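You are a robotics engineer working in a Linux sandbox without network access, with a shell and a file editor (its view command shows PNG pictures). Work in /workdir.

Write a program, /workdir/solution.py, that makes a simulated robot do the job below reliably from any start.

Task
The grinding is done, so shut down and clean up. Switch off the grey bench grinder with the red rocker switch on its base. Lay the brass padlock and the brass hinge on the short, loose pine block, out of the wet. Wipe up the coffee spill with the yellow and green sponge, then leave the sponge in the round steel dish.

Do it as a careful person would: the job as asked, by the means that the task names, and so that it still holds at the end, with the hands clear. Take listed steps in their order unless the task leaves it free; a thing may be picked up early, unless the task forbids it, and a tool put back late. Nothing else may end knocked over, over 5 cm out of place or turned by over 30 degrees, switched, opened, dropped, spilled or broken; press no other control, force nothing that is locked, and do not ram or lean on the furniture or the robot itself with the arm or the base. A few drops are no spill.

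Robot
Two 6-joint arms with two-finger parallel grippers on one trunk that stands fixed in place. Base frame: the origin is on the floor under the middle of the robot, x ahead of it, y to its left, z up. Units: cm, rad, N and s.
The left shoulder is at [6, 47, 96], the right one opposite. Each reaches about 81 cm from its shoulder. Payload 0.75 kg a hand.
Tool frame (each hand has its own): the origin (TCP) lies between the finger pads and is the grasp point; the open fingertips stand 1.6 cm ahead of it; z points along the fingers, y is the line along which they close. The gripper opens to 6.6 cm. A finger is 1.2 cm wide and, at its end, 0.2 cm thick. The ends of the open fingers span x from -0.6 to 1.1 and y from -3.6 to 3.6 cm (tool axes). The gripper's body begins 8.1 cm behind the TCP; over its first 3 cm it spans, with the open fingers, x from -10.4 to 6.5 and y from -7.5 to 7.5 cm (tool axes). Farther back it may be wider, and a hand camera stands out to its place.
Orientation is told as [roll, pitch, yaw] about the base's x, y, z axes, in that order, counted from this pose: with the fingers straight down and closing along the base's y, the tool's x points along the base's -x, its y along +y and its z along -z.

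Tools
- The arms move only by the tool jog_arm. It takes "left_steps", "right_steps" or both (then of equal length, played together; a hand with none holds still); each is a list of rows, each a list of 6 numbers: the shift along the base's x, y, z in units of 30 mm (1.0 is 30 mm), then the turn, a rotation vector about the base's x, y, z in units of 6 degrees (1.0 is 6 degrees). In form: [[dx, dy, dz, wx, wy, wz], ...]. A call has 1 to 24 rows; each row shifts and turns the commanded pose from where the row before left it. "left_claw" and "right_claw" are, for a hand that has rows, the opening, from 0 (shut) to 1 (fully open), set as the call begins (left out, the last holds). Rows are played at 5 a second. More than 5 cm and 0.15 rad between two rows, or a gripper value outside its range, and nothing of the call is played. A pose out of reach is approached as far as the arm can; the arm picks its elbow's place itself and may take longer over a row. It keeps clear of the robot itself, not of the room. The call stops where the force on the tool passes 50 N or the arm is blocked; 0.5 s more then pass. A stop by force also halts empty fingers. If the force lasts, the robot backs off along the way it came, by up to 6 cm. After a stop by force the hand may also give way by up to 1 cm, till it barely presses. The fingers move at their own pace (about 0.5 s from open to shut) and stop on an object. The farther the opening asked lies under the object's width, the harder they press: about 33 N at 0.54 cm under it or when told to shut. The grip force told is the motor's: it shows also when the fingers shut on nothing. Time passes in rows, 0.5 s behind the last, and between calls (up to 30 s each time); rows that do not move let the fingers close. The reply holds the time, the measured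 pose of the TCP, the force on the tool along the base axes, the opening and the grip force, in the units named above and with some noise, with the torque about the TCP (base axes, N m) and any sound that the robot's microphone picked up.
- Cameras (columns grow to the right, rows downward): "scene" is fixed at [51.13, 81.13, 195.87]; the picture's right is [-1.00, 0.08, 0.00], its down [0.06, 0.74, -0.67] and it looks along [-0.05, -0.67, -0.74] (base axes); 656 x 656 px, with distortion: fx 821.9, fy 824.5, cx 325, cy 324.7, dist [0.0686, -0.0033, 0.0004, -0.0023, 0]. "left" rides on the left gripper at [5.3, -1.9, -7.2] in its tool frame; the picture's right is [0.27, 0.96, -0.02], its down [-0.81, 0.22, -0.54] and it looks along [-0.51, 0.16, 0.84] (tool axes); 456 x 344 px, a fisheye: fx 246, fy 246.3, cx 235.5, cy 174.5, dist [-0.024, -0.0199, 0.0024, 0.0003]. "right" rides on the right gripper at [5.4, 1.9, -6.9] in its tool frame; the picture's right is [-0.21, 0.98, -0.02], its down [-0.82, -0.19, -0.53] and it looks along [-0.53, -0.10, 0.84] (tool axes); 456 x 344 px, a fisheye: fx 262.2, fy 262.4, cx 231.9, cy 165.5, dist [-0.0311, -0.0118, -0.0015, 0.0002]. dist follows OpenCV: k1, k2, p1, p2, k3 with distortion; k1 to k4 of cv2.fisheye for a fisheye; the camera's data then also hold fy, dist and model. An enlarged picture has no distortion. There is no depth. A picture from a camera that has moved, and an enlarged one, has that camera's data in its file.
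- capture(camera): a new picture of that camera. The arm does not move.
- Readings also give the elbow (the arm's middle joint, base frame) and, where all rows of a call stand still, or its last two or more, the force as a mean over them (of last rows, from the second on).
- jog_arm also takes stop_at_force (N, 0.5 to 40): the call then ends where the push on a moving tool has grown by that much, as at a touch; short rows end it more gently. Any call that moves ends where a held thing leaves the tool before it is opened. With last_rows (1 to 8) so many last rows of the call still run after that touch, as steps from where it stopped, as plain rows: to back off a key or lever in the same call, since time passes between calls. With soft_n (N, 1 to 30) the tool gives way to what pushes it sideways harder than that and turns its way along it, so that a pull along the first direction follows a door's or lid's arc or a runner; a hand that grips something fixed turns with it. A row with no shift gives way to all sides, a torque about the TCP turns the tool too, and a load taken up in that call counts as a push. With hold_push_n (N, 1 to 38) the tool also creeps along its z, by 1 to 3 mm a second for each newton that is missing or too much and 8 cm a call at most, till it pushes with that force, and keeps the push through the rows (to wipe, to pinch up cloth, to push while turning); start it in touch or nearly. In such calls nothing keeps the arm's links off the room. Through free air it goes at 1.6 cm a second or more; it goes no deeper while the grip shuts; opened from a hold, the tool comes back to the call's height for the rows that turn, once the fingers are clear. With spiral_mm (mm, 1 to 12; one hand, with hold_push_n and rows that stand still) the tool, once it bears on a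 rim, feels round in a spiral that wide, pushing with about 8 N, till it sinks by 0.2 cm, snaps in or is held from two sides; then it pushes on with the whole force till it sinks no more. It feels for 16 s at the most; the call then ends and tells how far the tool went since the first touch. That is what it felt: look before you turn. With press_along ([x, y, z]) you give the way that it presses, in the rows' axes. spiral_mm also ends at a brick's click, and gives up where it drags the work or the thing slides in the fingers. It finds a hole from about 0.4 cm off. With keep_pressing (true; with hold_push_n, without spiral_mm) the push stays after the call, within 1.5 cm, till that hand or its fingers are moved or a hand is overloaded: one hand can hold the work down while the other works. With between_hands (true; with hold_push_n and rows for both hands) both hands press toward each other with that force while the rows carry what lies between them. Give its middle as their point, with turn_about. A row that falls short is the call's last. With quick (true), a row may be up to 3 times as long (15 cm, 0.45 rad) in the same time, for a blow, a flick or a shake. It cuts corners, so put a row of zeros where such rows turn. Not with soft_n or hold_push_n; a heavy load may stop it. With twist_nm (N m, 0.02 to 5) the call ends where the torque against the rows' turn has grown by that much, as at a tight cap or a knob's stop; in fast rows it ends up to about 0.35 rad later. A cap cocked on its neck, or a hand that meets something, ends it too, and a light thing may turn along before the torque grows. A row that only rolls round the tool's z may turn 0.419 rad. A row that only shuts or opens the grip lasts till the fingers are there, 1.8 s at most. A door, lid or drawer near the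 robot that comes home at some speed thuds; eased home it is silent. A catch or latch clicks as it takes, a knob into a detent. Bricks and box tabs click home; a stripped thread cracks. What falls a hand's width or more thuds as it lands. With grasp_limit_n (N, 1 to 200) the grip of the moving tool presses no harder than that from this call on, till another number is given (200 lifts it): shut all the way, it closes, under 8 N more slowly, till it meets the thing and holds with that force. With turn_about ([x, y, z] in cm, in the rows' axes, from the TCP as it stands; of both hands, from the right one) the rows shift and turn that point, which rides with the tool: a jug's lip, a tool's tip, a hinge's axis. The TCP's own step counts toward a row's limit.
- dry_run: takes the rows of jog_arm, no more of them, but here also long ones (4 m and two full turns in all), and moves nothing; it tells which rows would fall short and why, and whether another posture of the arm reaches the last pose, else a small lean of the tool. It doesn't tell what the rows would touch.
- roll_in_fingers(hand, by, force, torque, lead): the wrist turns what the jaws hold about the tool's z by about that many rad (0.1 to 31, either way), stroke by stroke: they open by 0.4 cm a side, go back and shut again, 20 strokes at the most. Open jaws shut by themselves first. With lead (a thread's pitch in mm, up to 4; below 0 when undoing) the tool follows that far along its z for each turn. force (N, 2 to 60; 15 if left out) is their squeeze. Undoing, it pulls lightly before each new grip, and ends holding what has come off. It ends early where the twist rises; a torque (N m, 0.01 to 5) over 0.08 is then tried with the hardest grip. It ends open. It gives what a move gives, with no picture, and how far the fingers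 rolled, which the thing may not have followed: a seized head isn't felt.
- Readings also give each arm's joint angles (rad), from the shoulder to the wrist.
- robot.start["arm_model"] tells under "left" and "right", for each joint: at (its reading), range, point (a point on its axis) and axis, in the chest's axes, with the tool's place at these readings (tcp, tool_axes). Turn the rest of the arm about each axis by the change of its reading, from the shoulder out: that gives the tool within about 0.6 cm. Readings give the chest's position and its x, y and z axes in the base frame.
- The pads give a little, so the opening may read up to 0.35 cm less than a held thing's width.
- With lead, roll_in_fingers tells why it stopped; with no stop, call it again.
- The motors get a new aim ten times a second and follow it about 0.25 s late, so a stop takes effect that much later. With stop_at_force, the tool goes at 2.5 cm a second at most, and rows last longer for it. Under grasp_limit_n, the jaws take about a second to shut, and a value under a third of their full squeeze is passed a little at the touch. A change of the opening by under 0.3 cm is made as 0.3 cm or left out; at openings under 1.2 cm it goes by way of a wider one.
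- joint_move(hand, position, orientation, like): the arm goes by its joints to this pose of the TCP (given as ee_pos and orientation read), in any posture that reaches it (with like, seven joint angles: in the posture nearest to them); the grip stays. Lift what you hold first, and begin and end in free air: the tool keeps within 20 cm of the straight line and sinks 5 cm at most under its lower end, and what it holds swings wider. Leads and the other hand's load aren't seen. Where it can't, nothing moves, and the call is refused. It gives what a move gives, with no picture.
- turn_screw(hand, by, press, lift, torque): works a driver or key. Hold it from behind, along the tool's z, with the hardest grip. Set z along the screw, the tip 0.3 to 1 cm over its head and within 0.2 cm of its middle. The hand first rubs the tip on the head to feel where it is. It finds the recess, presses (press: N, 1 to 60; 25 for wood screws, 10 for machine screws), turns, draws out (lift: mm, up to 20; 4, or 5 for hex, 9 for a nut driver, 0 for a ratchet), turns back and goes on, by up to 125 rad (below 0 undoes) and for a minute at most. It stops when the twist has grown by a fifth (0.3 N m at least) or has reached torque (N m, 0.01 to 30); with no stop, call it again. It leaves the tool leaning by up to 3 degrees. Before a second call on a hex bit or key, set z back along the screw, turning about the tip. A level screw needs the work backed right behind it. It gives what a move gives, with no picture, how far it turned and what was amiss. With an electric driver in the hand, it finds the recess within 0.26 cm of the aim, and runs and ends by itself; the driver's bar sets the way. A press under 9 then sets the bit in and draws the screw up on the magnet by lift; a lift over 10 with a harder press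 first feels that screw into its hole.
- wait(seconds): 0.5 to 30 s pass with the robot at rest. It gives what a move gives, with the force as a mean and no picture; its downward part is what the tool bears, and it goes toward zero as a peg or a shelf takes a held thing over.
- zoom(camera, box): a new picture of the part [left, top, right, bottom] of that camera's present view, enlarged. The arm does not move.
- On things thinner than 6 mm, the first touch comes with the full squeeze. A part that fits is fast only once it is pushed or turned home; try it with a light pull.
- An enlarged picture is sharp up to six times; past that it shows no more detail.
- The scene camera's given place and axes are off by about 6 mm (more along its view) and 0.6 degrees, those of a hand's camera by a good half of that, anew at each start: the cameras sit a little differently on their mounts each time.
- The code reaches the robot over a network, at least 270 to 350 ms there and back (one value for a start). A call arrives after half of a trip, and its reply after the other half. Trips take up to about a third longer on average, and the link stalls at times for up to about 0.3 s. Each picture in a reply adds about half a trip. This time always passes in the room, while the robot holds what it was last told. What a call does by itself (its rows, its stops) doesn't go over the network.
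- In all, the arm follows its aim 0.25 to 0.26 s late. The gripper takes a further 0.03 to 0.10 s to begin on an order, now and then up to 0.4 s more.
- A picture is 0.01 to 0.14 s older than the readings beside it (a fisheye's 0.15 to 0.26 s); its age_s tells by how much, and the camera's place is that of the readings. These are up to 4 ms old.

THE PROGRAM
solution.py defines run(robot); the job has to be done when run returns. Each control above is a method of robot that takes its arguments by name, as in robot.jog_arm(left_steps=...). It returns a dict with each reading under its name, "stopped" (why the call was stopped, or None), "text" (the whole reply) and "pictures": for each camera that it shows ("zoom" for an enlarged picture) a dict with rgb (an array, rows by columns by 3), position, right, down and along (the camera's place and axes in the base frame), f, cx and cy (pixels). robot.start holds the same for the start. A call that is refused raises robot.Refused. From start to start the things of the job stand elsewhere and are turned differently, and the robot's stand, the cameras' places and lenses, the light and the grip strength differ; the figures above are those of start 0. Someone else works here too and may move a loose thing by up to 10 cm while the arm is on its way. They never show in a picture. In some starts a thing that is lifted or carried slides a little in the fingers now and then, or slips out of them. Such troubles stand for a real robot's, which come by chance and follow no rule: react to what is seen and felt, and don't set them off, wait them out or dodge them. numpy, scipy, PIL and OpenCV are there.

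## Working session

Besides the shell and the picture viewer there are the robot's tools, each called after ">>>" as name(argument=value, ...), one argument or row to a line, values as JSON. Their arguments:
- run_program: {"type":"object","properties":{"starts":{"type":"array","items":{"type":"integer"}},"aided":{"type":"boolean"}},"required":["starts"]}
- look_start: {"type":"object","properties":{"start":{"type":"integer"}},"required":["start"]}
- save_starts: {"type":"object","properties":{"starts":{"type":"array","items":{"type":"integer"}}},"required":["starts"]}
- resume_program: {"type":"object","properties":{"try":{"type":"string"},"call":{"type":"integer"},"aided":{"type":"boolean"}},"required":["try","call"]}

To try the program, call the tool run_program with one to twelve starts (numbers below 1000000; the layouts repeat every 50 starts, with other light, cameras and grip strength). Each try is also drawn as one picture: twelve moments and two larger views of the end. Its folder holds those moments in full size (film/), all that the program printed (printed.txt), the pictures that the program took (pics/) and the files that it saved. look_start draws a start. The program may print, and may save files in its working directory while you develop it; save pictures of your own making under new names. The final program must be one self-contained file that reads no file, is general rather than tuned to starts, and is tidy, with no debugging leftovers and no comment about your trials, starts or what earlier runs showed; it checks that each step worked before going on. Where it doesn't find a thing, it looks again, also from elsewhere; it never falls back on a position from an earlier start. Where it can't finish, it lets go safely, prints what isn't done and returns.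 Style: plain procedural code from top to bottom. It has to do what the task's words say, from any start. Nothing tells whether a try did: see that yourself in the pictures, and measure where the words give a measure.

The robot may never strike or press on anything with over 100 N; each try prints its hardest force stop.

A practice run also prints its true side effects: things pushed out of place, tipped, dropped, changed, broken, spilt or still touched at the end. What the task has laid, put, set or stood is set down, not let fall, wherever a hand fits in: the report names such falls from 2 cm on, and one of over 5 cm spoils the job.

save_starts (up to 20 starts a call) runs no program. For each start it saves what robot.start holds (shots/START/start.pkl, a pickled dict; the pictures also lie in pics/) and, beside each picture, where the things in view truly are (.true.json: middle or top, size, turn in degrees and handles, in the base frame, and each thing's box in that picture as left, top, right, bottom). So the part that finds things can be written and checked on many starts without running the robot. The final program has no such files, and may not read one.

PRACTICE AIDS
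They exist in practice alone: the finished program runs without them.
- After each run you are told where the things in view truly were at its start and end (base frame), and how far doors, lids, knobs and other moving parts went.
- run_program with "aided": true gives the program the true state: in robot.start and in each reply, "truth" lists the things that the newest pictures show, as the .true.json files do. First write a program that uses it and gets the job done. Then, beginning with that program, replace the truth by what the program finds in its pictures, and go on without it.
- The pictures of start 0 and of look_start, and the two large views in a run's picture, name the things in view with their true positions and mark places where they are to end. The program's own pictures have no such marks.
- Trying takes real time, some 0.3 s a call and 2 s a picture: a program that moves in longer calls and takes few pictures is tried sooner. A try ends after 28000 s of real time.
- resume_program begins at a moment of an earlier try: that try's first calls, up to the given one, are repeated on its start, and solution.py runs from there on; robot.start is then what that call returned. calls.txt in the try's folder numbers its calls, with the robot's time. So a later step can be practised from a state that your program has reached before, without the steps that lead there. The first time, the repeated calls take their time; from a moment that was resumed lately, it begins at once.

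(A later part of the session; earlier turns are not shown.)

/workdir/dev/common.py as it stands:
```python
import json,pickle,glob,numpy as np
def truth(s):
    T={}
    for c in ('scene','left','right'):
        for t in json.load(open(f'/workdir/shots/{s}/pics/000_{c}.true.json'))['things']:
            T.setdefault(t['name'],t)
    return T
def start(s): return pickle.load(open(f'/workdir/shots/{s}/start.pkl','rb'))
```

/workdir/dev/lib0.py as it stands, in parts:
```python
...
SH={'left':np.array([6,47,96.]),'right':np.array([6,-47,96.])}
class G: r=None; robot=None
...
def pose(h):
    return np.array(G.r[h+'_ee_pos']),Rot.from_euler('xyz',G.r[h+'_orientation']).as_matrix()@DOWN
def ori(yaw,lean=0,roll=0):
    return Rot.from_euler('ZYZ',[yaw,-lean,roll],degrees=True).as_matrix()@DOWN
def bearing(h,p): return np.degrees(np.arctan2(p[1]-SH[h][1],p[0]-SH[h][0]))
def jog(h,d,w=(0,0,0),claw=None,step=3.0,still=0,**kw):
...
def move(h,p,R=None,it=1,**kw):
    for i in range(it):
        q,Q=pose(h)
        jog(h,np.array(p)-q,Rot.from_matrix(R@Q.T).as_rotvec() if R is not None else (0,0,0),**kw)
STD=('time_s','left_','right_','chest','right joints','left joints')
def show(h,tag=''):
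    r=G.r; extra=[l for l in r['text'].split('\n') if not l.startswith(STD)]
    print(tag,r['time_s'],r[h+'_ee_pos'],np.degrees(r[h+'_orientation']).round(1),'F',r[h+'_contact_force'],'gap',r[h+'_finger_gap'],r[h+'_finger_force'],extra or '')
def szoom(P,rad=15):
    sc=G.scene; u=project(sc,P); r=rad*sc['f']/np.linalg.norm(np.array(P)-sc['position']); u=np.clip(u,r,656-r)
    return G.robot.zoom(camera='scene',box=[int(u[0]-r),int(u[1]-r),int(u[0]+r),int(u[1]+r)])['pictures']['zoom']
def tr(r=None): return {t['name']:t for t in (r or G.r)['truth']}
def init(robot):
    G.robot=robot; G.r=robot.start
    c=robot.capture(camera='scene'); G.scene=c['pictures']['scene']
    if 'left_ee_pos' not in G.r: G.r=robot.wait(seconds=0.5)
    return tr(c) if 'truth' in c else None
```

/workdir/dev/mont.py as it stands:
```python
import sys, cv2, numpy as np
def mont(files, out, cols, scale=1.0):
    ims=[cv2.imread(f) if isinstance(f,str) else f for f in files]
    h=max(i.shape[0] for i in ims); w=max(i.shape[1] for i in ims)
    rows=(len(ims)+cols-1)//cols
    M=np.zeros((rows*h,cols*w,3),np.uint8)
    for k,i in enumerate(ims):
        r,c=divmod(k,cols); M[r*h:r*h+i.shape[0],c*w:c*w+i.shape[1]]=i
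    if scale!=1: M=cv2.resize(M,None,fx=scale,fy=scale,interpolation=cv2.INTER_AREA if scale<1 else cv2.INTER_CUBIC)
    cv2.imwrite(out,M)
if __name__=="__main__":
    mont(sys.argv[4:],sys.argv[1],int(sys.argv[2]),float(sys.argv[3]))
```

>>> run_program(
  starts=[3],
  aided=true,
)

```text
start 3: the program ran to its end; ended at 54 s after 36 calls; force stops 3, the hardest at 50 N; side effects: sponge was laid on the spill, not wiped over it; picture: runs/005_start3/film.png
truly, at the start (base frame, cm): bench grinder switch middle [76.7, -33.1, 88.5], turned to 7.0 degrees (shut -7.0, open 7.0); padlock middle [49.2, 13.5, 86.5], turned -155.0 degrees; pine block middle [33.9, 1.0, 87.9], turned 144.0 degrees; hinge middle [36.1, 19.1, 86.1], turned -37.0 degrees; sponge middle [47.4, -35.2, 87.3]; steel parts dish middle [58.5, -19.5, 87.9], turned -44.0 degrees; sanding block middle [56.0, 5.0, 87.2], turned 4.0 degrees; bench battery charger middle [60.9, 15.8, 88.2], turned -85.0 degrees; thick screw middle [47.3, 31.6, 86.0], turned -104.0 degrees; bench charger plug middle [60.6, -7.7, 86.4], turned -84.0 degrees; thick screw middle [54.1, 26.6, 86.0], turned -58.0 degrees
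truly, at the end (base frame, cm): bench grinder switch middle [76.7, -33.1, 88.5], turned to -7.0 degrees (shut -7.0, open 7.0); padlock middle [49.2, 13.5, 86.5], turned -155.0 degrees; pine block middle [33.9, 1.0, 87.9], turned 144.0 degrees; hinge middle [36.1, 19.1, 86.1], turned -37.0 degrees; sponge middle [47.4, -35.2, 87.3]; steel parts dish middle [58.5, -19.5, 87.9], turned -44.0 degrees; bench grinder wheels middle [84.2, -33.4, 98.2], turned to 841475.1 degrees (shut 0.0, open 180.0); hard-wired grinder flex middle [86.0, -18.6, 86.6]; bench charger plug middle [60.6, -7.7, 86.4], turned -84.0 degrees; sanding block middle [56.0, 5.0, 87.2], turned 4.0 degrees; bench battery charger middle [60.9, 15.8, 88.2], turned -85.0 degrees; thick screw middle [47.3, 31.6, 86.0], turned -104.0 degrees; thick screw middle [54.1, 26.6, 86.0], turned -58.0 degrees; measuring jug middle [66.9, -76.4, 96.9], turned -102.0 degrees; funnel middle [81.7, -76.2, 96.4], turned -113.0 degrees
truly, parts that move: bench grinder switch turns from -7 (shut) to 7 (open) degrees: 7 at the start, -7 to 7 on the way, -7 at the end; bench grinder wheels turns from 0 (shut) to 180 (open) degrees: 342125 at the start, 342125 to 841475 on the way, 841475 at the end
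 1.1  0.1] F [-4.8, -3.5, -10.3] gap 0.0 22.8 
 13.3 [62.99, -35.61, 100.27] [  0.6 -46.4  11.5] F [-17.4, -2.1, -2.2] gap 0.0 22.5 
 17.9 [72.29, -34.09, 90.09] [ -0.1 -46.9  11.3] F [-23.8, -5.6, 0.4] gap 0.0 22.9 
0 -2.6 -0.01 [-25.4, -5.4, 0.1] 7.0 []
1 -2.18 0.03 [-26.3, -5.2, -0.4] 7.0 []
2 -1.73 0.03 [-26.5, -5.0, 0.2] 7.0 []
3 -1.34 0.04 [-26.0, -5.8, 0.0] 7.0 []
4 -0.95 0.04 [-28.6, -5.6, -0.4] 7.0 []
5 -0.52 -0.01 [-28.1, -5.6, -0.1] 7.0 []
6 -0.2 -0.02 [-31.3, -5.1, -0.4] 6.6 []
  STOP stopped in row 3 (right hand): the force on the tool passed its limit at 50 N (the readings are from after the stop); the commanded pose is now the measured one
7 -0.06 0.05 [11.2, 2.5, 5.7] -7.0 ['heard: click', 'stops so far: 1, the hardest at 50 N', 'stopped in row 3 (right hand): the force on the tool passed its limit at 50 N (the readings are from after the stop); the commanded pose is now the measured one']
8 -0.07 0.05 [-42.5, -8.0, -0.1] -7.0 ['stops so far: 1, the hardest at 50 N']
  STOP stopped in row 2 (right hand): the force on the tool passed its limit at 50 N (the readings are from after the stop); the commanded pose is now the measured one
9 -0.02 0.05 [19.5, 3.7, 7.2] -7.0 ['stops so far: 2, the hardest at 50 N', 'stopped in row 2 (right hand): the force on the tool passed its limit at 50 N (the readings are from after the stop); the commanded pose is now the measured one']
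10 -0.05 0.07 [-43.9, -8.4, -1.6] -7.0 ['stops so far: 2, the hardest at 50 N']
  STOP stopped in row 2 (right hand): the force on the tool passed its limit at 50 N (the readings are from after the stop); the commanded pose is now the measured one
11 -0.01 0.07 [20.9, 4.5, 6.8] -7.0 ['stops so far: 3, the hardest at 50 N', 'stopped in row 2 (right hand): the force on the tool passed its limit at 50 N (the readings are from after the stop); the commanded pose is now the measured one']
 38.5 [70.46, -34.3, 89.07] [  0.4 -42.9  10.8] F [24.9, 4.3, -2.8] gap 0.0 0.0 ['stops so far: 3, the hardest at 50 N']
 42.4 [70.29, -34.32, 89.0] [  0.4 -42.9  10.8] F [26.3, 4.0, -2.8] gap 0.0 0.1 ['stops so far: 3, the hardest at 50 N']
 46.2 [70.29, -34.32, 89.0] [  0.4 -42.9  10.8] F [25.6, 4.3, -2.8] gap 0.0 0.0 ['stops so far: 3, the hardest at 50 N']
 50.0 [70.29, -34.32, 89.0] [  0.4 -42.9  10.8] F [26.8, 5.4, -2.4] gap 0.0 0.1 ['stops so far: 3, the hardest at 50 N']
 53.8 [70.29, -34.32, 89.0] [  0.4 -42.9  10.8] F [25.7, 4.5, -2.2] gap 0.0 0.1 ['stops so far: 3, the hardest at 50 N']
```

```bash
cd /workdir/runs/005_start3; head -8 printed.txt; python3 - <<'E'
import sys,glob,cv2; sys.path.insert(0,'/workdir/dev')
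from mont import mont
f=sorted(glob.glob('pics/*zoom.png')); print(f)
mont([cv2.resize(cv2.imread(i),(456,456)) for i in f],'/workdir/dev/m1.png',4,0.9)
E
```

```text
down 1.6 [32.04, -26.83, 103.99] [-0.5  0.8  0.1] F [8.8, 5.8, 6.8] gap 0.0 22.8 
 2.9 [32.03, -26.85, 103.88] [-0.5  0.8  0.1] F [9.1, 6.6, 6.1] gap 0.0 22.9 
 4.2 [32.03, -26.85, 103.87] [-0.5  0.8  0.1] F [8.9, 7.5, 6.5] gap 0.0 22.3 
up 5.4 [31.91, -26.95, 109.29] [-0.7  1.1  0.1] F [-5.4, -4.1, -9.1] gap 0.0 23.2 
 6.7 [31.89, -26.93, 109.39] [-0.7  1.1  0.1] F [-5.0, -4.4, -10.9] gap 0.0 22.7 
 8.0 [31.89, -26.93, 109.39] [-0.7  1.1  0.1] F [-5.6, -4.9, -10.6] gap 0.0 22.8 
 9.3 [31.89, -26.93, 109.39] [-0.7  1.1  0.1] F [-4.8, -3.5, -10.3] gap 0.0 22.8 
 13.3 [62.99, -35.61, 100.27] [  0.6 -46.4  11.5] F [-17.4, -2.1, -2.2] gap 0.0 22.5 
['pics/012_zoom.png', 'pics/015_zoom.png', 'pics/016_zoom.png', 'pics/023_zoom.png', 'pics/026_zoom.png', 'pics/035_zoom.png', 'pics/036_zoom.png', 'pics/044_zoom.png']
```

View /workdir/dev/m1.png

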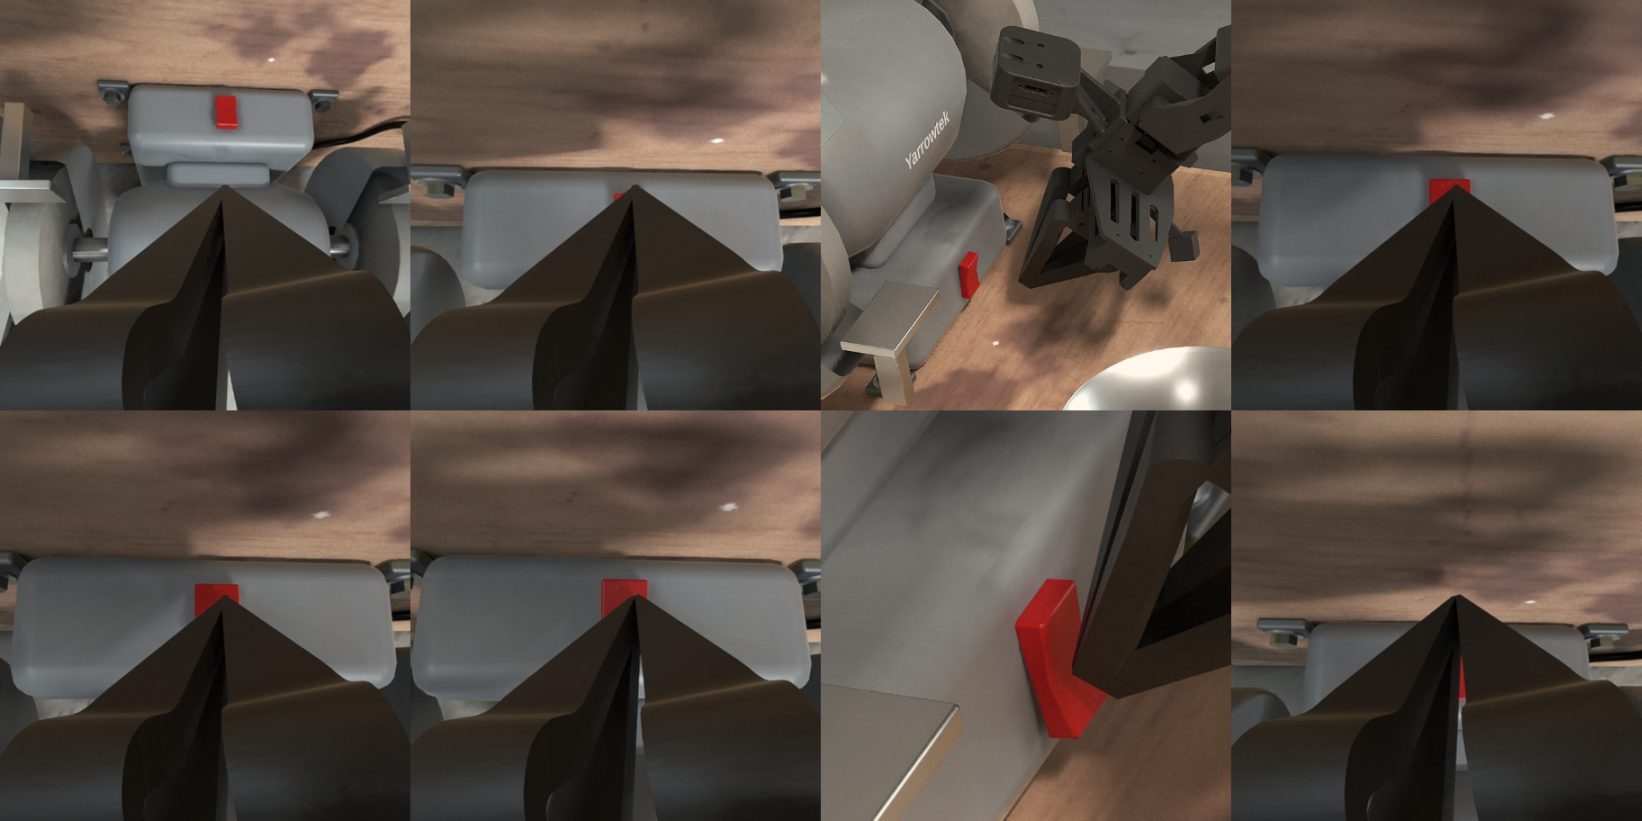

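```bash
cd /workdir; cat > dev/e3.py <<'E'
def hz(h,box=(100,40,356,296)): return G.robot.zoom(camera=h,box=list(box))
def run(robot):
    T=init(robot); h='right'; zb=T['pine block']['foot_top_z'][0]
    sw=np.array(T['bench grinder switch']['centre'])
    b=bearing(h,sw); R=ori(b,70); u=np.array([np.cos(np.radians(b)),np.sin(np.radians(b)),0])
    tip=R@[-0.5,0,1.6]
    tgt=sw+[0,0,1.2]-tip
    move(h,[45,-30,105],ori(b,30),claw=0)
    move(h,tgt-12*u+[0,0,8],R); show(h)
    move(h,tgt-4*u,R,it=2,still=3); show(h)
    for i in range(14):
        jog(h,0.4*u,still=2); p,Q=pose(h)
        print(i,'along %.2f z %.2f wrist %.2f tipD %.2f'%((p-tgt)@u,(p-tgt)[2],np.linalg.norm(p-Q[:,2]*19.97-SH[h]),(p+Q@[-0.5,0,1.6]-SH[h])@u),G.r[h+'_contact_force'],G.r[h+'_joint angles'][1:6:2],[l[:90] for l in G.r['text'].split('\n') if not l.startswith(STD)])
        if 'click' in G.r['text']: break
    szoom(sw+[-5,0,2],9)
    jog(h,-5*u+[0,0,3]); show(h)
E
cat dev/lib0.py dev/e3.py > solution.py
```

```text
(no output)
```

>>> run_program(
  starts=[32],
  aided=true,
)

```text
start 32: the program ran to its end; ended at 33 s after 21 calls; force stops 3, the hardest at 66 N; side effects: sponge was laid on the spill, not wiped over it; picture: runs/006_start32/film.png
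truly, at the start (base frame, cm): bench grinder switch middle [83.5, -20.7, 88.9], turned to 7.0 degrees (shut -7.0, open 7.0); padlock middle [48.0, 24.3, 86.9], turned 1.0 degrees; pine block middle [40.4, 12.7, 88.3], turned 14.0 degrees; hinge middle [31.5, 29.8, 86.5], turned 11.0 degrees; sponge middle [41.8, -22.4, 87.7]; steel parts dish middle [61.0, -7.3, 88.3], turned 132.0 degrees; thick screw middle [46.9, 32.2, 86.4], turned 42.0 degrees; sanding block middle [58.3, 13.6, 87.6], turned 5.0 degrees; steel plate middle [34.2, 45.2, 86.5], turned -106.0 degrees; bench charger plug middle [59.6, 8.8, 86.8], turned -82.0 degrees; bench battery charger middle [61.0, 25.5, 88.6], turned -77.0 degrees; thick screw middle [50.5, 40.0, 86.4], turned -34.0 degrees; driver chuck middle [61.3, 39.4, 105.1], turned to 0.0 degrees (shut 0.0, open 360.0); measuring jug middle [71.8, -58.6, 97.3], turned -8.0 degrees; thick screw middle [51.2, 45.7, 86.4], turned -82.0 degrees; driver trigger middle [67.9, 41.1, 100.7], slid to -0.0 (shut 0.0, open 0.7)
truly, at the end (base frame, cm): bench grinder switch middle [83.5, -20.7, 88.9], turned to 7.0 degrees (shut -7.0, open 7.0); padlock middle [48.0, 24.3, 86.9], turned 1.0 degrees; pine block middle [40.4, 12.7, 88.3], turned 14.0 degrees; hinge middle [31.5, 29.8, 86.5], turned 11.0 degrees; sponge middle [41.8, -22.4, 87.7]; steel parts dish middle [61.0, -7.3, 88.3], turned 132.0 degrees; bench grinder wheels middle [91.0, -20.0, 98.6], turned to 707180.4 degrees (shut 0.0, open 180.0); hard-wired grinder flex middle [90.7, -5.1, 87.0]; thick screw middle [46.9, 32.2, 86.4], turned 42.0 degrees; sanding block middle [58.3, 13.6, 87.6], turned 5.0 degrees; steel plate middle [34.2, 45.2, 86.5], turned -106.0 degrees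; bench charger plug middle [59.6, 8.8, 86.8], turned -82.0 degrees; bench battery charger middle [61.0, 25.5, 88.6], turned -77.0 degrees; thick screw middle [50.5, 40.0, 86.4], turned -34.0 degrees; driver chuck middle [61.3, 39.4, 105.1], turned to 0.0 degrees (shut 0.0, open 360.0); thick screw middle [51.2, 45.7, 86.4], turned -82.0 degrees
truly, parts that move: bench grinder switch turns from -7 (shut) to 7 (open) degrees: 7 at the start, 7 to 7 on the way, 7 at the end; driver chuck turns from 0 (shut) to 360 (open) degrees: 0 at the start, 0 to 0 on the way, 0 at the end; driver trigger slides from 0 (shut) to 7 (open) mm: -0 at the start, -0 to -0 on the way, -0 at the end; bench grinder wheels turns from 0 (shut) to 180 (open) degrees: 265240 at the start, 265240 to 707180 on the way, 707180 at the end
 z 2.02 wrist 59.90 tipD 80.53 [17.7, 5.9, 1.6] [1.187, 0.497, 0.201] ['stops so far: 1, the hardest at 50 N', 'stopped in row 3 (right hand): the force on the tool passed its limit at 50 N (the reading']
  STOP stopped in row 3 (right hand): the force on the tool passed its limit at 50 N (the readings are from after the stop); the commanded pose is now the measured one
6 along -0.85 z 5.98 wrist 60.27 tipD 80.99 [14.4, 5.4, 1.1] [1.185, 0.401, 0.248] ['stops so far: 2, the hardest at 50 N', 'stopped in row 3 (right hand): the force on the tool passed its limit at 50 N (the reading']
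7 along -0.73 z 10.28 wrist 60.51 tipD 81.11 [-31.7, -12.8, 9.6] [1.183, 0.295, 0.3] ['stops so far: 2, the hardest at 50 N']
8 along -0.73 z 10.28 wrist 60.51 tipD 81.11 [-31.4, -12.1, 9.5] [1.183, 0.293, 0.3] ['right hand out of reach, approached as far as the arm can: row 1 (row 1: joint 2 at its en', 'stops so far: 2, the hardest at 50 N']
9 along -0.73 z 10.29 wrist 60.51 tipD 81.11 [-30.6, -11.4, 9.4] [1.183, 0.293, 0.3] ['right hand out of reach, approached as far as the arm can: row 1 (row 1: joint 2 at its en', 'stops so far: 2, the hardest at 50 N']
10 along -0.73 z 10.29 wrist 60.51 tipD 81.11 [-30.6, -12.6, 10.0] [1.183, 0.293, 0.3] ['right hand out of reach, approached as far as the arm can: row 1 (row 1: joint 2 at its en', 'stops so far: 2, the hardest at 50 N']
11 along -0.73 z 10.29 wrist 60.51 tipD 81.11 [-30.8, -12.1, 10.0] [1.183, 0.293, 0.3] ['right hand out of reach, approached as far as the arm can: row 1 (row 1: joint 2 at its en', 'stops so far: 2, the hardest at 50 N']
12 along -0.73 z 10.29 wrist 60.51 tipD 81.11 [-30.6, -11.8, 9.3] [1.183, 0.293, 0.3] ['right hand out of reach, approached as far as the arm can: row 1 (row 1: joint 2 at its en', 'stops so far: 2, the hardest at 50 N']
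13 along -0.73 z 10.29 wrist 60.51 tipD 81.11 [-30.7, -12.0, 10.2] [1.183, 0.293, 0.3] ['right hand out of reach, approached as far as the arm can: row 1 (row 1: joint 2 at its en', 'stops so far: 2, the hardest at 50 N']
  STOP stopped in row 2 (right hand): the force on the tool passed its limit at 66 N (the readings are from after the stop); the commanded pose is now the measured one
 32.6 [80.03, -22.21, 90.73] [ -1.  -70.4  18.7] F [-29.0, -14.2, 2.0] gap 0.0 0.1 ['stops so far: 3, the hardest at 66 N', 'stopped in row 2 (right hand): the force on the tool passed its limit at 66 N (the readings are from after the stop); the commanded pose is now the measured one']
```

```bash
cd /workdir/runs/006_start32; head -10 printed.txt | cut -c1-260
```

```text
 7.0 [67.4, -25.32, 98.51] [ -0.5 -64.5  19.6] F [-12.9, -7.8, 3.8] gap 0.0 24.8 ["right hand out of reach, approached as far as the arm can: row 9 (row 9: the arm can't take that pose from this posture; short by 0.7 cm and 0.017 rad)"]
 12.3 [78.2, -22.57, 90.09] [  0.3 -70.3  18.2] F [-24.7, -10.8, 3.5] gap 0.0 24.4 
0 along -3.48 z -0.04 wrist 57.89 tipD 78.36 [-9.3, -3.2, 4.3] [1.063, 0.794, 0.056] []
1 along -3.14 z -0.17 wrist 58.20 tipD 78.70 [-27.3, -15.0, 3.7] [1.084, 0.759, 0.07] []
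2 along -2.77 z -0.16 wrist 58.57 tipD 79.07 [-28.1, -13.8, 3.3] [1.107, 0.714, 0.091] []
3 along -2.31 z -0.21 wrist 59.03 tipD 79.53 [-30.5, -13.1, 3.9] [1.138, 0.653, 0.122] []
4 along -1.94 z -0.15 wrist 59.41 tipD 79.90 [-31.1, -13.4, 3.3] [1.168, 0.59, 0.154] []
  STOP stopped in row 3 (right hand): the force on the tool passed its limit at 50 N (the readings are from after the stop); the commanded pose is now the measured one
5 along -1.31 z 2.02 wrist 59.90 tipD 80.53 [17.7, 5.9, 1.6] [1.187, 0.497, 0.201] ['stops so far: 1, the hardest at 50 N', 'stopped in row 3 (right hand): the force on the tool passed its limit at 50 N (the reading']
  STOP stopped in row 3 (right hand): the force on the tool passed its limit at 50 N (the readings are from after the stop); the commanded pose is now the measured one
```

```bash
cd /workdir; (cd dev; python3 - <<'E'
from common import *
o=[]
for s in range(40):
    t=truth(s)['sponge']; c=np.array(t['corners'])[:,:2]; e=sorted([np.linalg.norm(c[0]-c[1]),np.linalg.norm(c[1]-c[2])]); o.append(e+[t['top_z']-truth(s)['pine block']['foot_top_z'][0]])
o=np.array(o); print(o.min(0),o.max(0),o.mean(0))
E
)
cat > dev/e4.py <<'E'
def hz(h,box=(100,40,356,296)): return G.robot.zoom(camera=h,box=list(box))
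def run(robot):
    T=init(robot); h='right'; zb=T['pine block']['foot_top_z'][0]
    sw=np.array(T['bench grinder switch']['centre'])
    sp=T['sponge']; c=np.array(sp['corners']); c[:,2]=0; a=max(c[0]-c[1],c[1]-c[2],key=np.linalg.norm); a/=np.linalg.norm(a); a*=np.sign(a[0])
    L=45
    R=ori(np.degrees(np.arctan2(a[1],a[0])),L); p=np.array(sp['centre'])-2.5*a; p[2]=zb+2.3
    move(h,p+[0,0,12],R,claw=1); move(h,p+[0,0,4],R,it=3,still=2); show(h); hz(h,(40,0,416,344))
    move(h,p,R,step=1); show(h); szoom(p,9)
    jog(h,[0,0,0],claw=0,still=3); show(h,'shut'); szoom(p,9)
    jog(h,[0,0,6],step=1.5); show(h,'lift');z=hz(h,(40,0,416,344)); print(tr(z)['sponge']); szoom(p+[0,0,6],9)
    b=bearing(h,sw); R=ori(b,L); u=np.array([np.cos(np.radians(b)),np.sin(np.radians(b)),0])
    tgt=sw-7*u; tgt[2]=zb+2.3+3.0
    move(h,tgt-3*u,R,it=2,still=3); show(h); z=hz(h); print(tr(z)['sponge'])
    for i in range(12):
        jog(h,0.4*u,still=2)
        print(i,round(float((pose(h)[0]-tgt)@u),2),round(float((pose(h)[0]-tgt)[2]),2),G.r[h+'_contact_force'],[l for l in G.r['text'].split('\n') if not l.startswith(STD)])
        if 'click' in G.r['text'] or G.r['stopped']: break
    szoom(sw+[-4,0,2],9)
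    jog(h,-5*u); show(h); z=hz(h); print(tr(z)['sponge'])
E
cat dev/lib0.py dev/e4.py > solution.py
```

```text
[5.90338886 8.89550448 3.1       ] [6.08276253 9.0354856  3.2       ] [5.9904214  8.96057815 3.1825    ]
```

>>> run_program(
  starts=[3],
  aided=true,
)

```text
start 3: the program ran to its end; ended at 40 s after 31 calls; force stops 0; side effects: sponge is still touched; sponge was laid on the spill, not wiped over it; picture: runs/007_start3/film.png
truly, at the start (base frame, cm): bench grinder switch middle [76.7, -33.1, 88.5], turned to 7.0 degrees (shut -7.0, open 7.0); padlock middle [49.2, 13.5, 86.5], turned -155.0 degrees; pine block middle [33.9, 1.0, 87.9], turned 144.0 degrees; hinge middle [36.1, 19.1, 86.1], turned -37.0 degrees; sponge middle [47.4, -35.2, 87.3]; steel parts dish middle [58.5, -19.5, 87.9], turned -44.0 degrees; sanding block middle [56.0, 5.0, 87.2], turned 4.0 degrees; bench battery charger middle [60.9, 15.8, 88.2], turned -85.0 degrees; thick screw middle [47.3, 31.6, 86.0], turned -104.0 degrees; bench charger plug middle [60.6, -7.7, 86.4], turned -84.0 degrees; thick screw middle [54.1, 26.6, 86.0], turned -58.0 degrees
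truly, at the end (base frame, cm): bench grinder switch middle [76.7, -33.1, 88.5], turned to 7.0 degrees (shut -7.0, open 7.0); padlock middle [49.2, 13.5, 86.5], turned -155.0 degrees; pine block middle [33.9, 1.0, 87.9], turned 144.0 degrees; hinge middle [36.1, 19.1, 86.1], turned -37.0 degrees; sponge middle [68.8, -35.5, 87.4]; steel parts dish middle [58.5, -19.5, 87.9], turned -44.0 degrees; bench grinder wheels middle [84.2, -33.4, 98.2], turned to 800123.9 degrees (shut 0.0, open 180.0); hard-wired grinder flex middle [86.0, -18.6, 86.6]; bench charger plug middle [60.6, -7.7, 86.4], turned -84.0 degrees; sanding block middle [56.0, 5.0, 87.2], turned 4.0 degrees; bench battery charger middle [60.9, 15.8, 88.2], turned -85.0 degrees; thick screw middle [47.3, 31.6, 86.0], turned -104.0 degrees; thick screw middle [54.1, 26.6, 86.0], turned -58.0 degrees; measuring jug middle [66.9, -76.4, 96.9], turned -102.0 degrees; funnel middle [81.7, -76.2, 96.4], turned -113.0 degrees
truly, parts that move: bench grinder switch turns from -7 (shut) to 7 (open) degrees: 7 at the start, 6.9 to 7 on the way, 7 at the end; bench grinder wheels turns from 0 (shut) to 180 (open) degrees: 157443 at the start, 157443 to 800124 on the way, 800124 at the end
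 7.2 [44.59, -35.11, 91.61] [ -0.5 -44.   -4. ] F [-6.2, -6.4, -0.4] gap 6.6 0.0 
 9.3 [45.39, -34.8, 88.81] [  0.2 -45.7  -4.5] F [2.2, 2.1, 7.1] gap 6.6 0.0 
shut 12.6 [45.37, -34.56, 88.75] [  0.4 -45.9  -4.1] F [0.7, 0.6, 4.8] gap 0.86 20.1 
lift 14.7 [44.77, -34.92, 92.8] [ -1.4 -43.6  -3. ] F [-1.2, -0.5, -9.6] gap 0.63 13.0 
{'name': 'sponge', 'centre': [46.7, -36.1, 90.0], 'corners': [[51.4, -38.9, 89.8], [50.7, -32.4, 90.0], [42.2, -33.2, 90.3], [42.5, -39.7, 90.0]], 'top_z': 92.8}
 20.2 [66.91, -35.08, 91.22] [  0.  -45.2  10.9] F [-18.6, -4.0, 1.2] gap 0.59 13.2 
{'name': 'sponge', 'centre': [68.5, -35.4, 87.9], 'corners': [[73.8, -36.7, 88.4], [71.4, -30.7, 87.6], [63.4, -33.8, 87.9], [65.6, -40.0, 88.4]], 'top_z': 90.5}
0 -2.63 0.08 [-20.5, -3.8, 0.6] []
1 -2.22 0.12 [-22.1, -2.9, -0.9] []
2 -1.85 0.03 [-22.0, -3.5, -0.2] []
3 -1.46 0.04 [-21.5, -5.0, 0.1] []
4 -1.06 0.01 [-21.9, -4.8, 0.3] []
5 -0.67 -0.02 [-22.2, -4.3, -0.9] []
6 -0.25 0.0 [-21.9, -4.0, 0.2] []
7 0.14 -0.01 [-23.6, -4.3, 0.1] []
8 0.5 -0.02 [-24.1, -3.8, -0.7] []
9 0.93 -0.06 [-25.0, -4.7, 0.2] []
10 1.26 -0.13 [-26.5, -4.9, 1.1] []
11 1.67 -0.11 [-28.6, -3.4, 0.6] []
 39.5 [67.05, -34.94, 90.09] [ -0.1 -44.3  11.2] F [20.6, 5.0, 0.7] gap 0.59 12.9 
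{'name': 'sponge', 'centre': [68.8, -35.5, 87.4], 'corners': [[74.2, -36.4, 86.5], [71.7, -30.8, 86.5], [63.6, -34.3, 86.2], [66.0, -40.0, 87.4]], 'top_z': 89.3}
```

```bash
cat > /workdir/dev/zm.py <<'E'
import sys,glob,cv2,numpy as np; sys.path.insert(0,'/workdir/dev')
from mont import mont
d=sorted(glob.glob('/workdir/runs/%s*'%sys.argv[1]))[-1]
size=int(sys.argv[2]) if len(sys.argv)>2 else 400; cols=int(sys.argv[3]) if len(sys.argv)>3 else 4
f=sorted(glob.glob(d+'/'+(sys.argv[4] if len(sys.argv)>4 else 'pics/*zoom.png')))
if len(sys.argv)>5: f=eval('f['+sys.argv[5]+']')
def one(i):
    m=cv2.imread(i); k=size/max(m.shape[:2]); m=cv2.resize(m,None,fx=k,fy=k,interpolation=cv2.INTER_AREA); cv2.putText(m,i.split('/')[-1][:-4],(3,14),0,0.5,(0,255,255),1); return m
mont([one(i) for i in f],'/workdir/dev/m1.png',cols)
E
cd /workdir; python3 dev/zm.py 007
```

```text
(no output)
```

View /workdir/dev/m1.png

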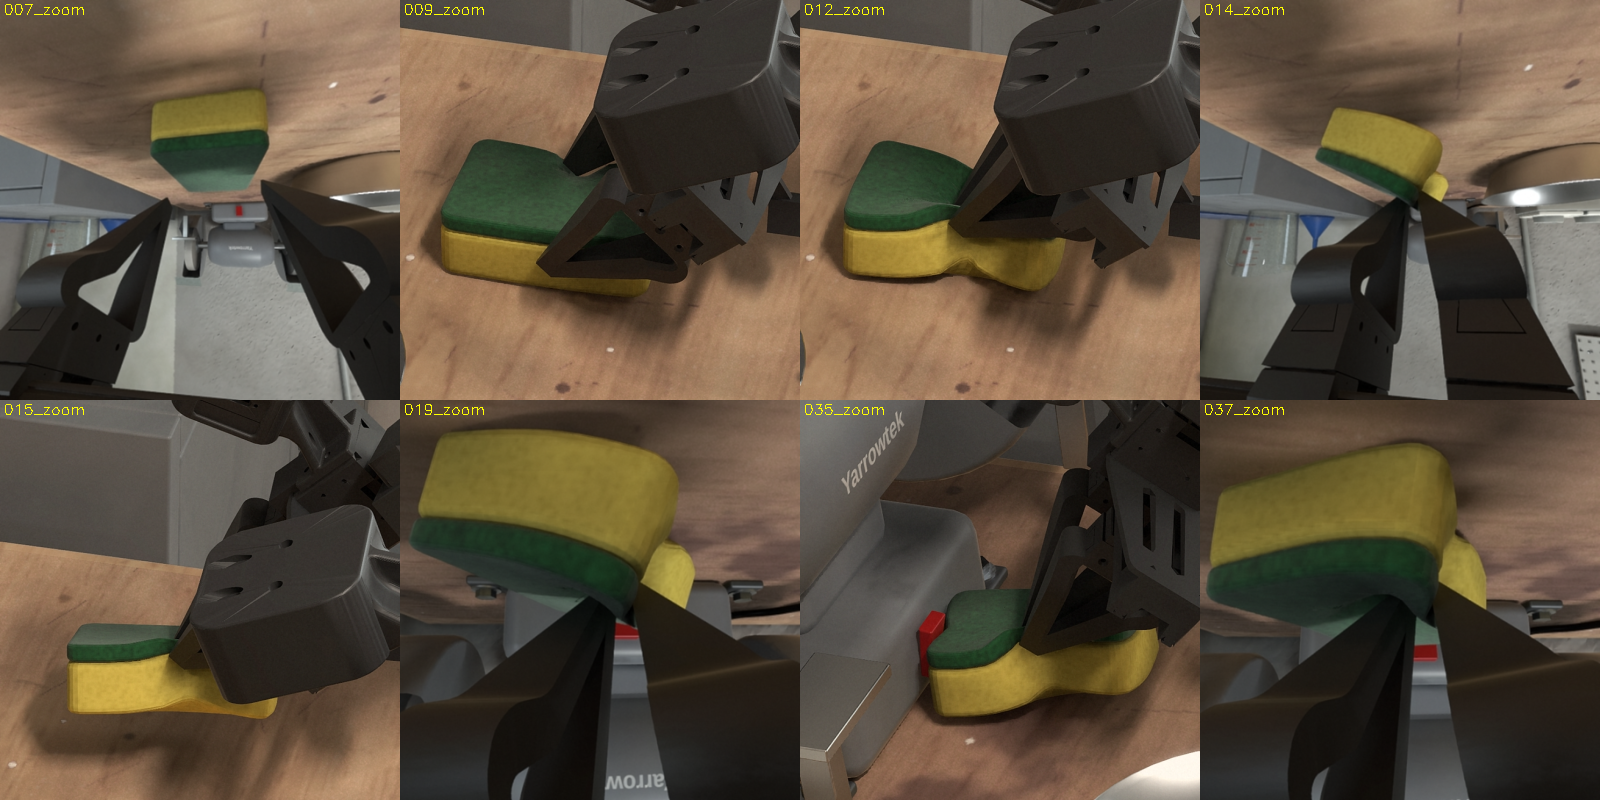

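```bash
cd /workdir; cat > dev/e5.py <<'E'
def hz(h,box=(100,40,356,296)): return G.robot.zoom(camera=h,box=list(box))
def unit(b): return np.array([np.cos(np.radians(b)),np.sin(np.radians(b)),0])
def run(robot):
    T=init(robot); zb=T['pine block']['foot_top_z'][0]
    sw=np.array(T['bench grinder switch']['centre']); h='right' if sw[1]<0 else 'left'
    d=np.array(T['steel parts dish']['centre']); b=bearing(h,d); u=unit(b); L=30
    R=ori(b,L,90); p=d-6.7*u; p[2]=zb+3.0
    move(h,[38,-30,106],ori(b,10),claw=0.55)
    move(h,p-R[:,2]*6+[0,0,4],R); move(h,p-R[:,2]*5,R,it=2,still=2); show(h); hz(h,(40,0,416,344))
    move(h,p,R,step=1,it=2); show(h); szoom(d,12)
    jog(h,[0,0,0],claw=0,still=3); show(h,'shut'); z=hz(h,(40,0,416,344)); print(tr(z)['steel parts dish'])
    c=sw-[7.9,0,0]; b2=bearing(h,c); u2=unit(b2); R2=ori(b2,L,90); tgt=c-6.7*u2; tgt[2]=p[2]
    move(h,tgt-3*u2,R2,it=2,step=1,still=3); show(h); z=hz(h,(40,0,416,344)); print(tr(z)['steel parts dish'])
    for i in range(14):
        jog(h,0.3*u2,still=2); q,Q=pose(h)
        print(i,round(float((pose(h)[0]-tgt)@u),2),round(float((pose(h)[0]-tgt)[2]),2),'w %.1f'%np.linalg.norm(q-Q[:,2]*19.97-SH[h]),G.r[h+'_contact_force'],[l[:80] for l in G.r['text'].split('\n') if not l.startswith(STD)])
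        if 'click' in G.r['text'] or G.r['stopped']: break
    szoom(sw+[-4,0,2],6)
    jog(h,-4*u2,step=1); move(h,p,R,step=1,it=2); jog(h,[0,0,0],claw=0.5,still=3); jog(h,-R[:,2]*8); show(h)
E
cat dev/lib0.py dev/e5.py > solution.py
```

```text
(no output)
```

>>> run_program(
  starts=[29],
  aided=true,
)

```text
start 29: the program ran to its end; ended at 56 s after 34 calls; force stops 0; side effects: sponge was laid on the spill, not wiped over it; picture: runs/008_start29/film.png
truly, at the start (base frame, cm): bench grinder switch middle [84.5, -24.6, 88.6], turned to 7.0 degrees (shut -7.0, open 7.0); padlock middle [46.8, 19.7, 86.6], turned 172.0 degrees; pine block middle [39.0, 7.1, 88.0], turned 5.0 degrees; hinge middle [34.3, 30.3, 86.2], turned -148.0 degrees; sponge middle [44.3, -32.6, 87.5]; steel parts dish middle [66.2, -24.0, 88.1], turned -109.0 degrees; sanding block middle [59.8, 10.6, 87.3], turned 14.0 degrees; thick screw middle [50.4, 32.6, 86.2], turned 1.0 degrees; steel plate middle [39.0, 42.8, 86.2], turned -121.0 degrees; bench charger plug middle [64.4, 0.4, 86.5], turned -85.0 degrees; thick screw middle [52.2, 37.9, 86.2], turned -4.0 degrees; bench battery charger middle [64.5, 22.7, 88.3], turned -80.0 degrees; measuring jug middle [72.5, -66.6, 97.1], turned -75.0 degrees
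truly, at the end (base frame, cm): bench grinder switch middle [84.5, -24.6, 88.7], turned to -7.0 degrees (shut -7.0, open 7.0); padlock middle [46.8, 19.7, 86.6], turned 172.0 degrees; pine block middle [39.0, 7.1, 88.0], turned 5.0 degrees; hinge middle [34.3, 30.3, 86.2], turned -148.0 degrees; sponge middle [44.3, -32.6, 87.5]; steel parts dish middle [66.3, -23.6, 88.1], turned -102.0 degrees; bench charger plug middle [64.4, 0.4, 86.5], turned -85.0 degrees; bench grinder wheels middle [92.0, -24.3, 98.4], turned to 1051866.6 degrees (shut 0.0, open 180.0); sanding block middle [59.8, 10.6, 87.3], turned 14.0 degrees; thick screw middle [50.4, 32.6, 86.2], turned 1.0 degrees; steel plate middle [39.0, 42.8, 86.2], turned -121.0 degrees; measuring jug middle [72.5, -66.6, 97.1], turned -75.0 degrees; hard-wired grinder flex middle [92.6, -9.3, 86.8]; thick screw middle [52.2, 37.9, 86.2], turned -4.0 degrees; bench battery charger middle [64.5, 22.7, 88.3], turned -80.0 degrees
truly, parts that move: bench grinder switch turns from -7 (shut) to 7 (open) degrees: 7 at the start, -7 to 7 on the way, -7 at the end; bench grinder wheels turns from 0 (shut) to 180 (open) degrees: 290984 at the start, 290984 to 1.05187e+06 on the way, 1.05187e+06 at the end
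 11.8 [57.67, -27.43, 93.03] [-30.2   0.  110.8] F [3.7, 0.5, 4.0] gap 3.58 0.0 
 15.4 [59.93, -26.08, 88.76] [-29.9  -0.1 111. ] F [-13.7, -4.4, 2.9] gap 3.58 0.0 
shut 17.8 [59.96, -26.16, 88.51] [-29.8  -0.1 111.1] F [-14.3, -4.5, 0.4] gap 0.38 33.1 
{'name': 'steel parts dish', 'centre': [66.1, -23.5, 89.1], 'size': [15.0, 14.6, 4.4], 'yaw': -102.0, 'tilt': 11, 'foot_top_z': [85.0, 93.1]}
 23.3 [67.47, -27.52, 88.87] [-30.    0.1 107.5] F [-23.9, -7.7, -2.2] gap 0.38 33.1 
{'name': 'steel parts dish', 'centre': [73.8, -25.2, 89.4], 'size': [15.0, 14.6, 4.4], 'yaw': -106.0, 'tilt': 11, 'foot_top_z': [85.3, 93.5]}
0 -2.54 0.0 w 55.8 [-25.2, -7.5, -1.9] []
1 -2.28 0.0 w 56.0 [-25.7, -7.1, -3.0] []
2 -1.94 -0.09 w 56.4 [-26.3, -7.9, -3.5] []
3 -1.69 -0.02 w 56.6 [-27.4, -8.2, -2.9] []
4 -1.34 -0.02 w 57.0 [-28.3, -9.4, -3.2] []
5 -1.09 -0.06 w 57.2 [-28.3, -10.0, -3.6] []
6 -0.69 -0.02 w 57.6 [-29.1, -8.9, -3.1] []
7 -0.48 -0.09 w 57.8 [-28.9, -9.1, -3.1] []
8 -0.2 -0.09 w 58.1 [-29.5, -8.8, -3.5] []
9 0.16 -0.18 w 58.4 [-31.8, -9.6, -2.6] []
10 0.45 -0.11 w 58.7 [-32.5, -9.7, -2.6] []
11 0.76 -0.11 w 59.0 [-32.1, -10.0, -3.3] []
12 1.04 -0.16 w 59.3 [-33.8, -10.6, -3.8] []
13 1.39 -0.19 w 59.6 [-32.8, -10.3, -2.6] ['heard: click']
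 55.3 [56.14, -27.53, 95.63] [-29.9  -0.1 111.1] F [16.2, 4.9, -1.1] gap 3.26 0.1
```

```bash
cd /workdir; python3 dev/zm.py 008 380 5
```

```text
(no output)
```

View /workdir/dev/m1.png

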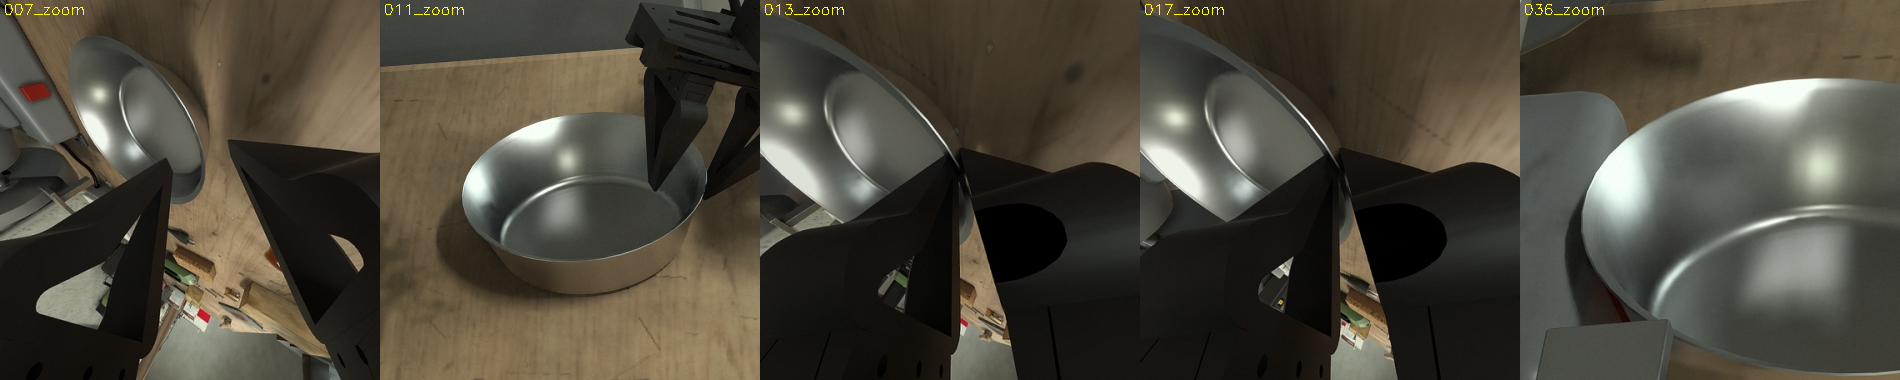

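```bash
cd /workdir; cat >> dev/lib0.py <<'E'
def hz(h,box=(100,40,356,296)): return G.robot.zoom(camera=h,box=list(box))
def unit(b): return np.array([np.cos(np.radians(b)),np.sin(np.radians(b)),0])
def wrap(a): return (a+180)%360-180
def touch(h,n=14,step=0.3):
    lag=0; f0=G.r[h+'_contact_force'][2]
    for i in range(n):
        z=pose(h)[0][2]; jog(h,[0,0,-step]); dz=z-pose(h)[0][2]
        print('    touch dz %.2f z %.2f'%(dz,pose(h)[0][2]),G.r[h+'_contact_force'])
        if dz<0.4*step and G.r[h+'_contact_force'][2]>f0+3: return
E
cat > dev/e6.py <<'E'
def run(robot):
    T=init(robot); zb=T['pine block']['foot_top_z'][0]; h='left'
    t=T['hinge']
    for L in (0,20,40):
        c=np.array(t['centre']); ax=t['yaw']+90; b=bearing(h,c)
        if abs(wrap(ax-b))>90: ax+=180
        k=c-unit(t['yaw'])*(t['size'][0]/2-0.35)
        R=ori(ax,L); tip=R@[0.2+0.7*(L>0),0,1.6]; p=k-tip; p[2]=zb+0.2-tip[2]
        move(h,p+[0,0,8],R,claw=0.55); move(h,p+[0,0,2.5],R,it=2); jog(h,[0,0,-1.3],still=2); robot.capture(camera=h)
        touch(h); show(h,'down %.2f'%(pose(h)[0][2]-p[2]))
        jog(h,[0,0,0],claw=0,still=3); show(h,'shut'); z=hz(h); print(tr(z)['hinge'])
        jog(h,[0,0,4],step=0.7); show(h,'lift'); z=hz(h); print(tr(z)['hinge']); szoom(k+[0,0,3],6)
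        jog(h,[0,4,0],step=2);jog(h,[0,-4,0],step=2); G.r=robot.wait(seconds=10); show(h,'waited'); z=hz(h); print(tr(z)['hinge'])
        move(h,p+[0,0,1.5],R,step=1); touch(h); jog(h,[0,0,0],claw=0.4,still=2); jog(h,[0,0,8]); z=hz(h); t=tr(z)['hinge']; print(t)
E
cat dev/lib0.py dev/e6.py > solution.py
```

```text
(no output)
```

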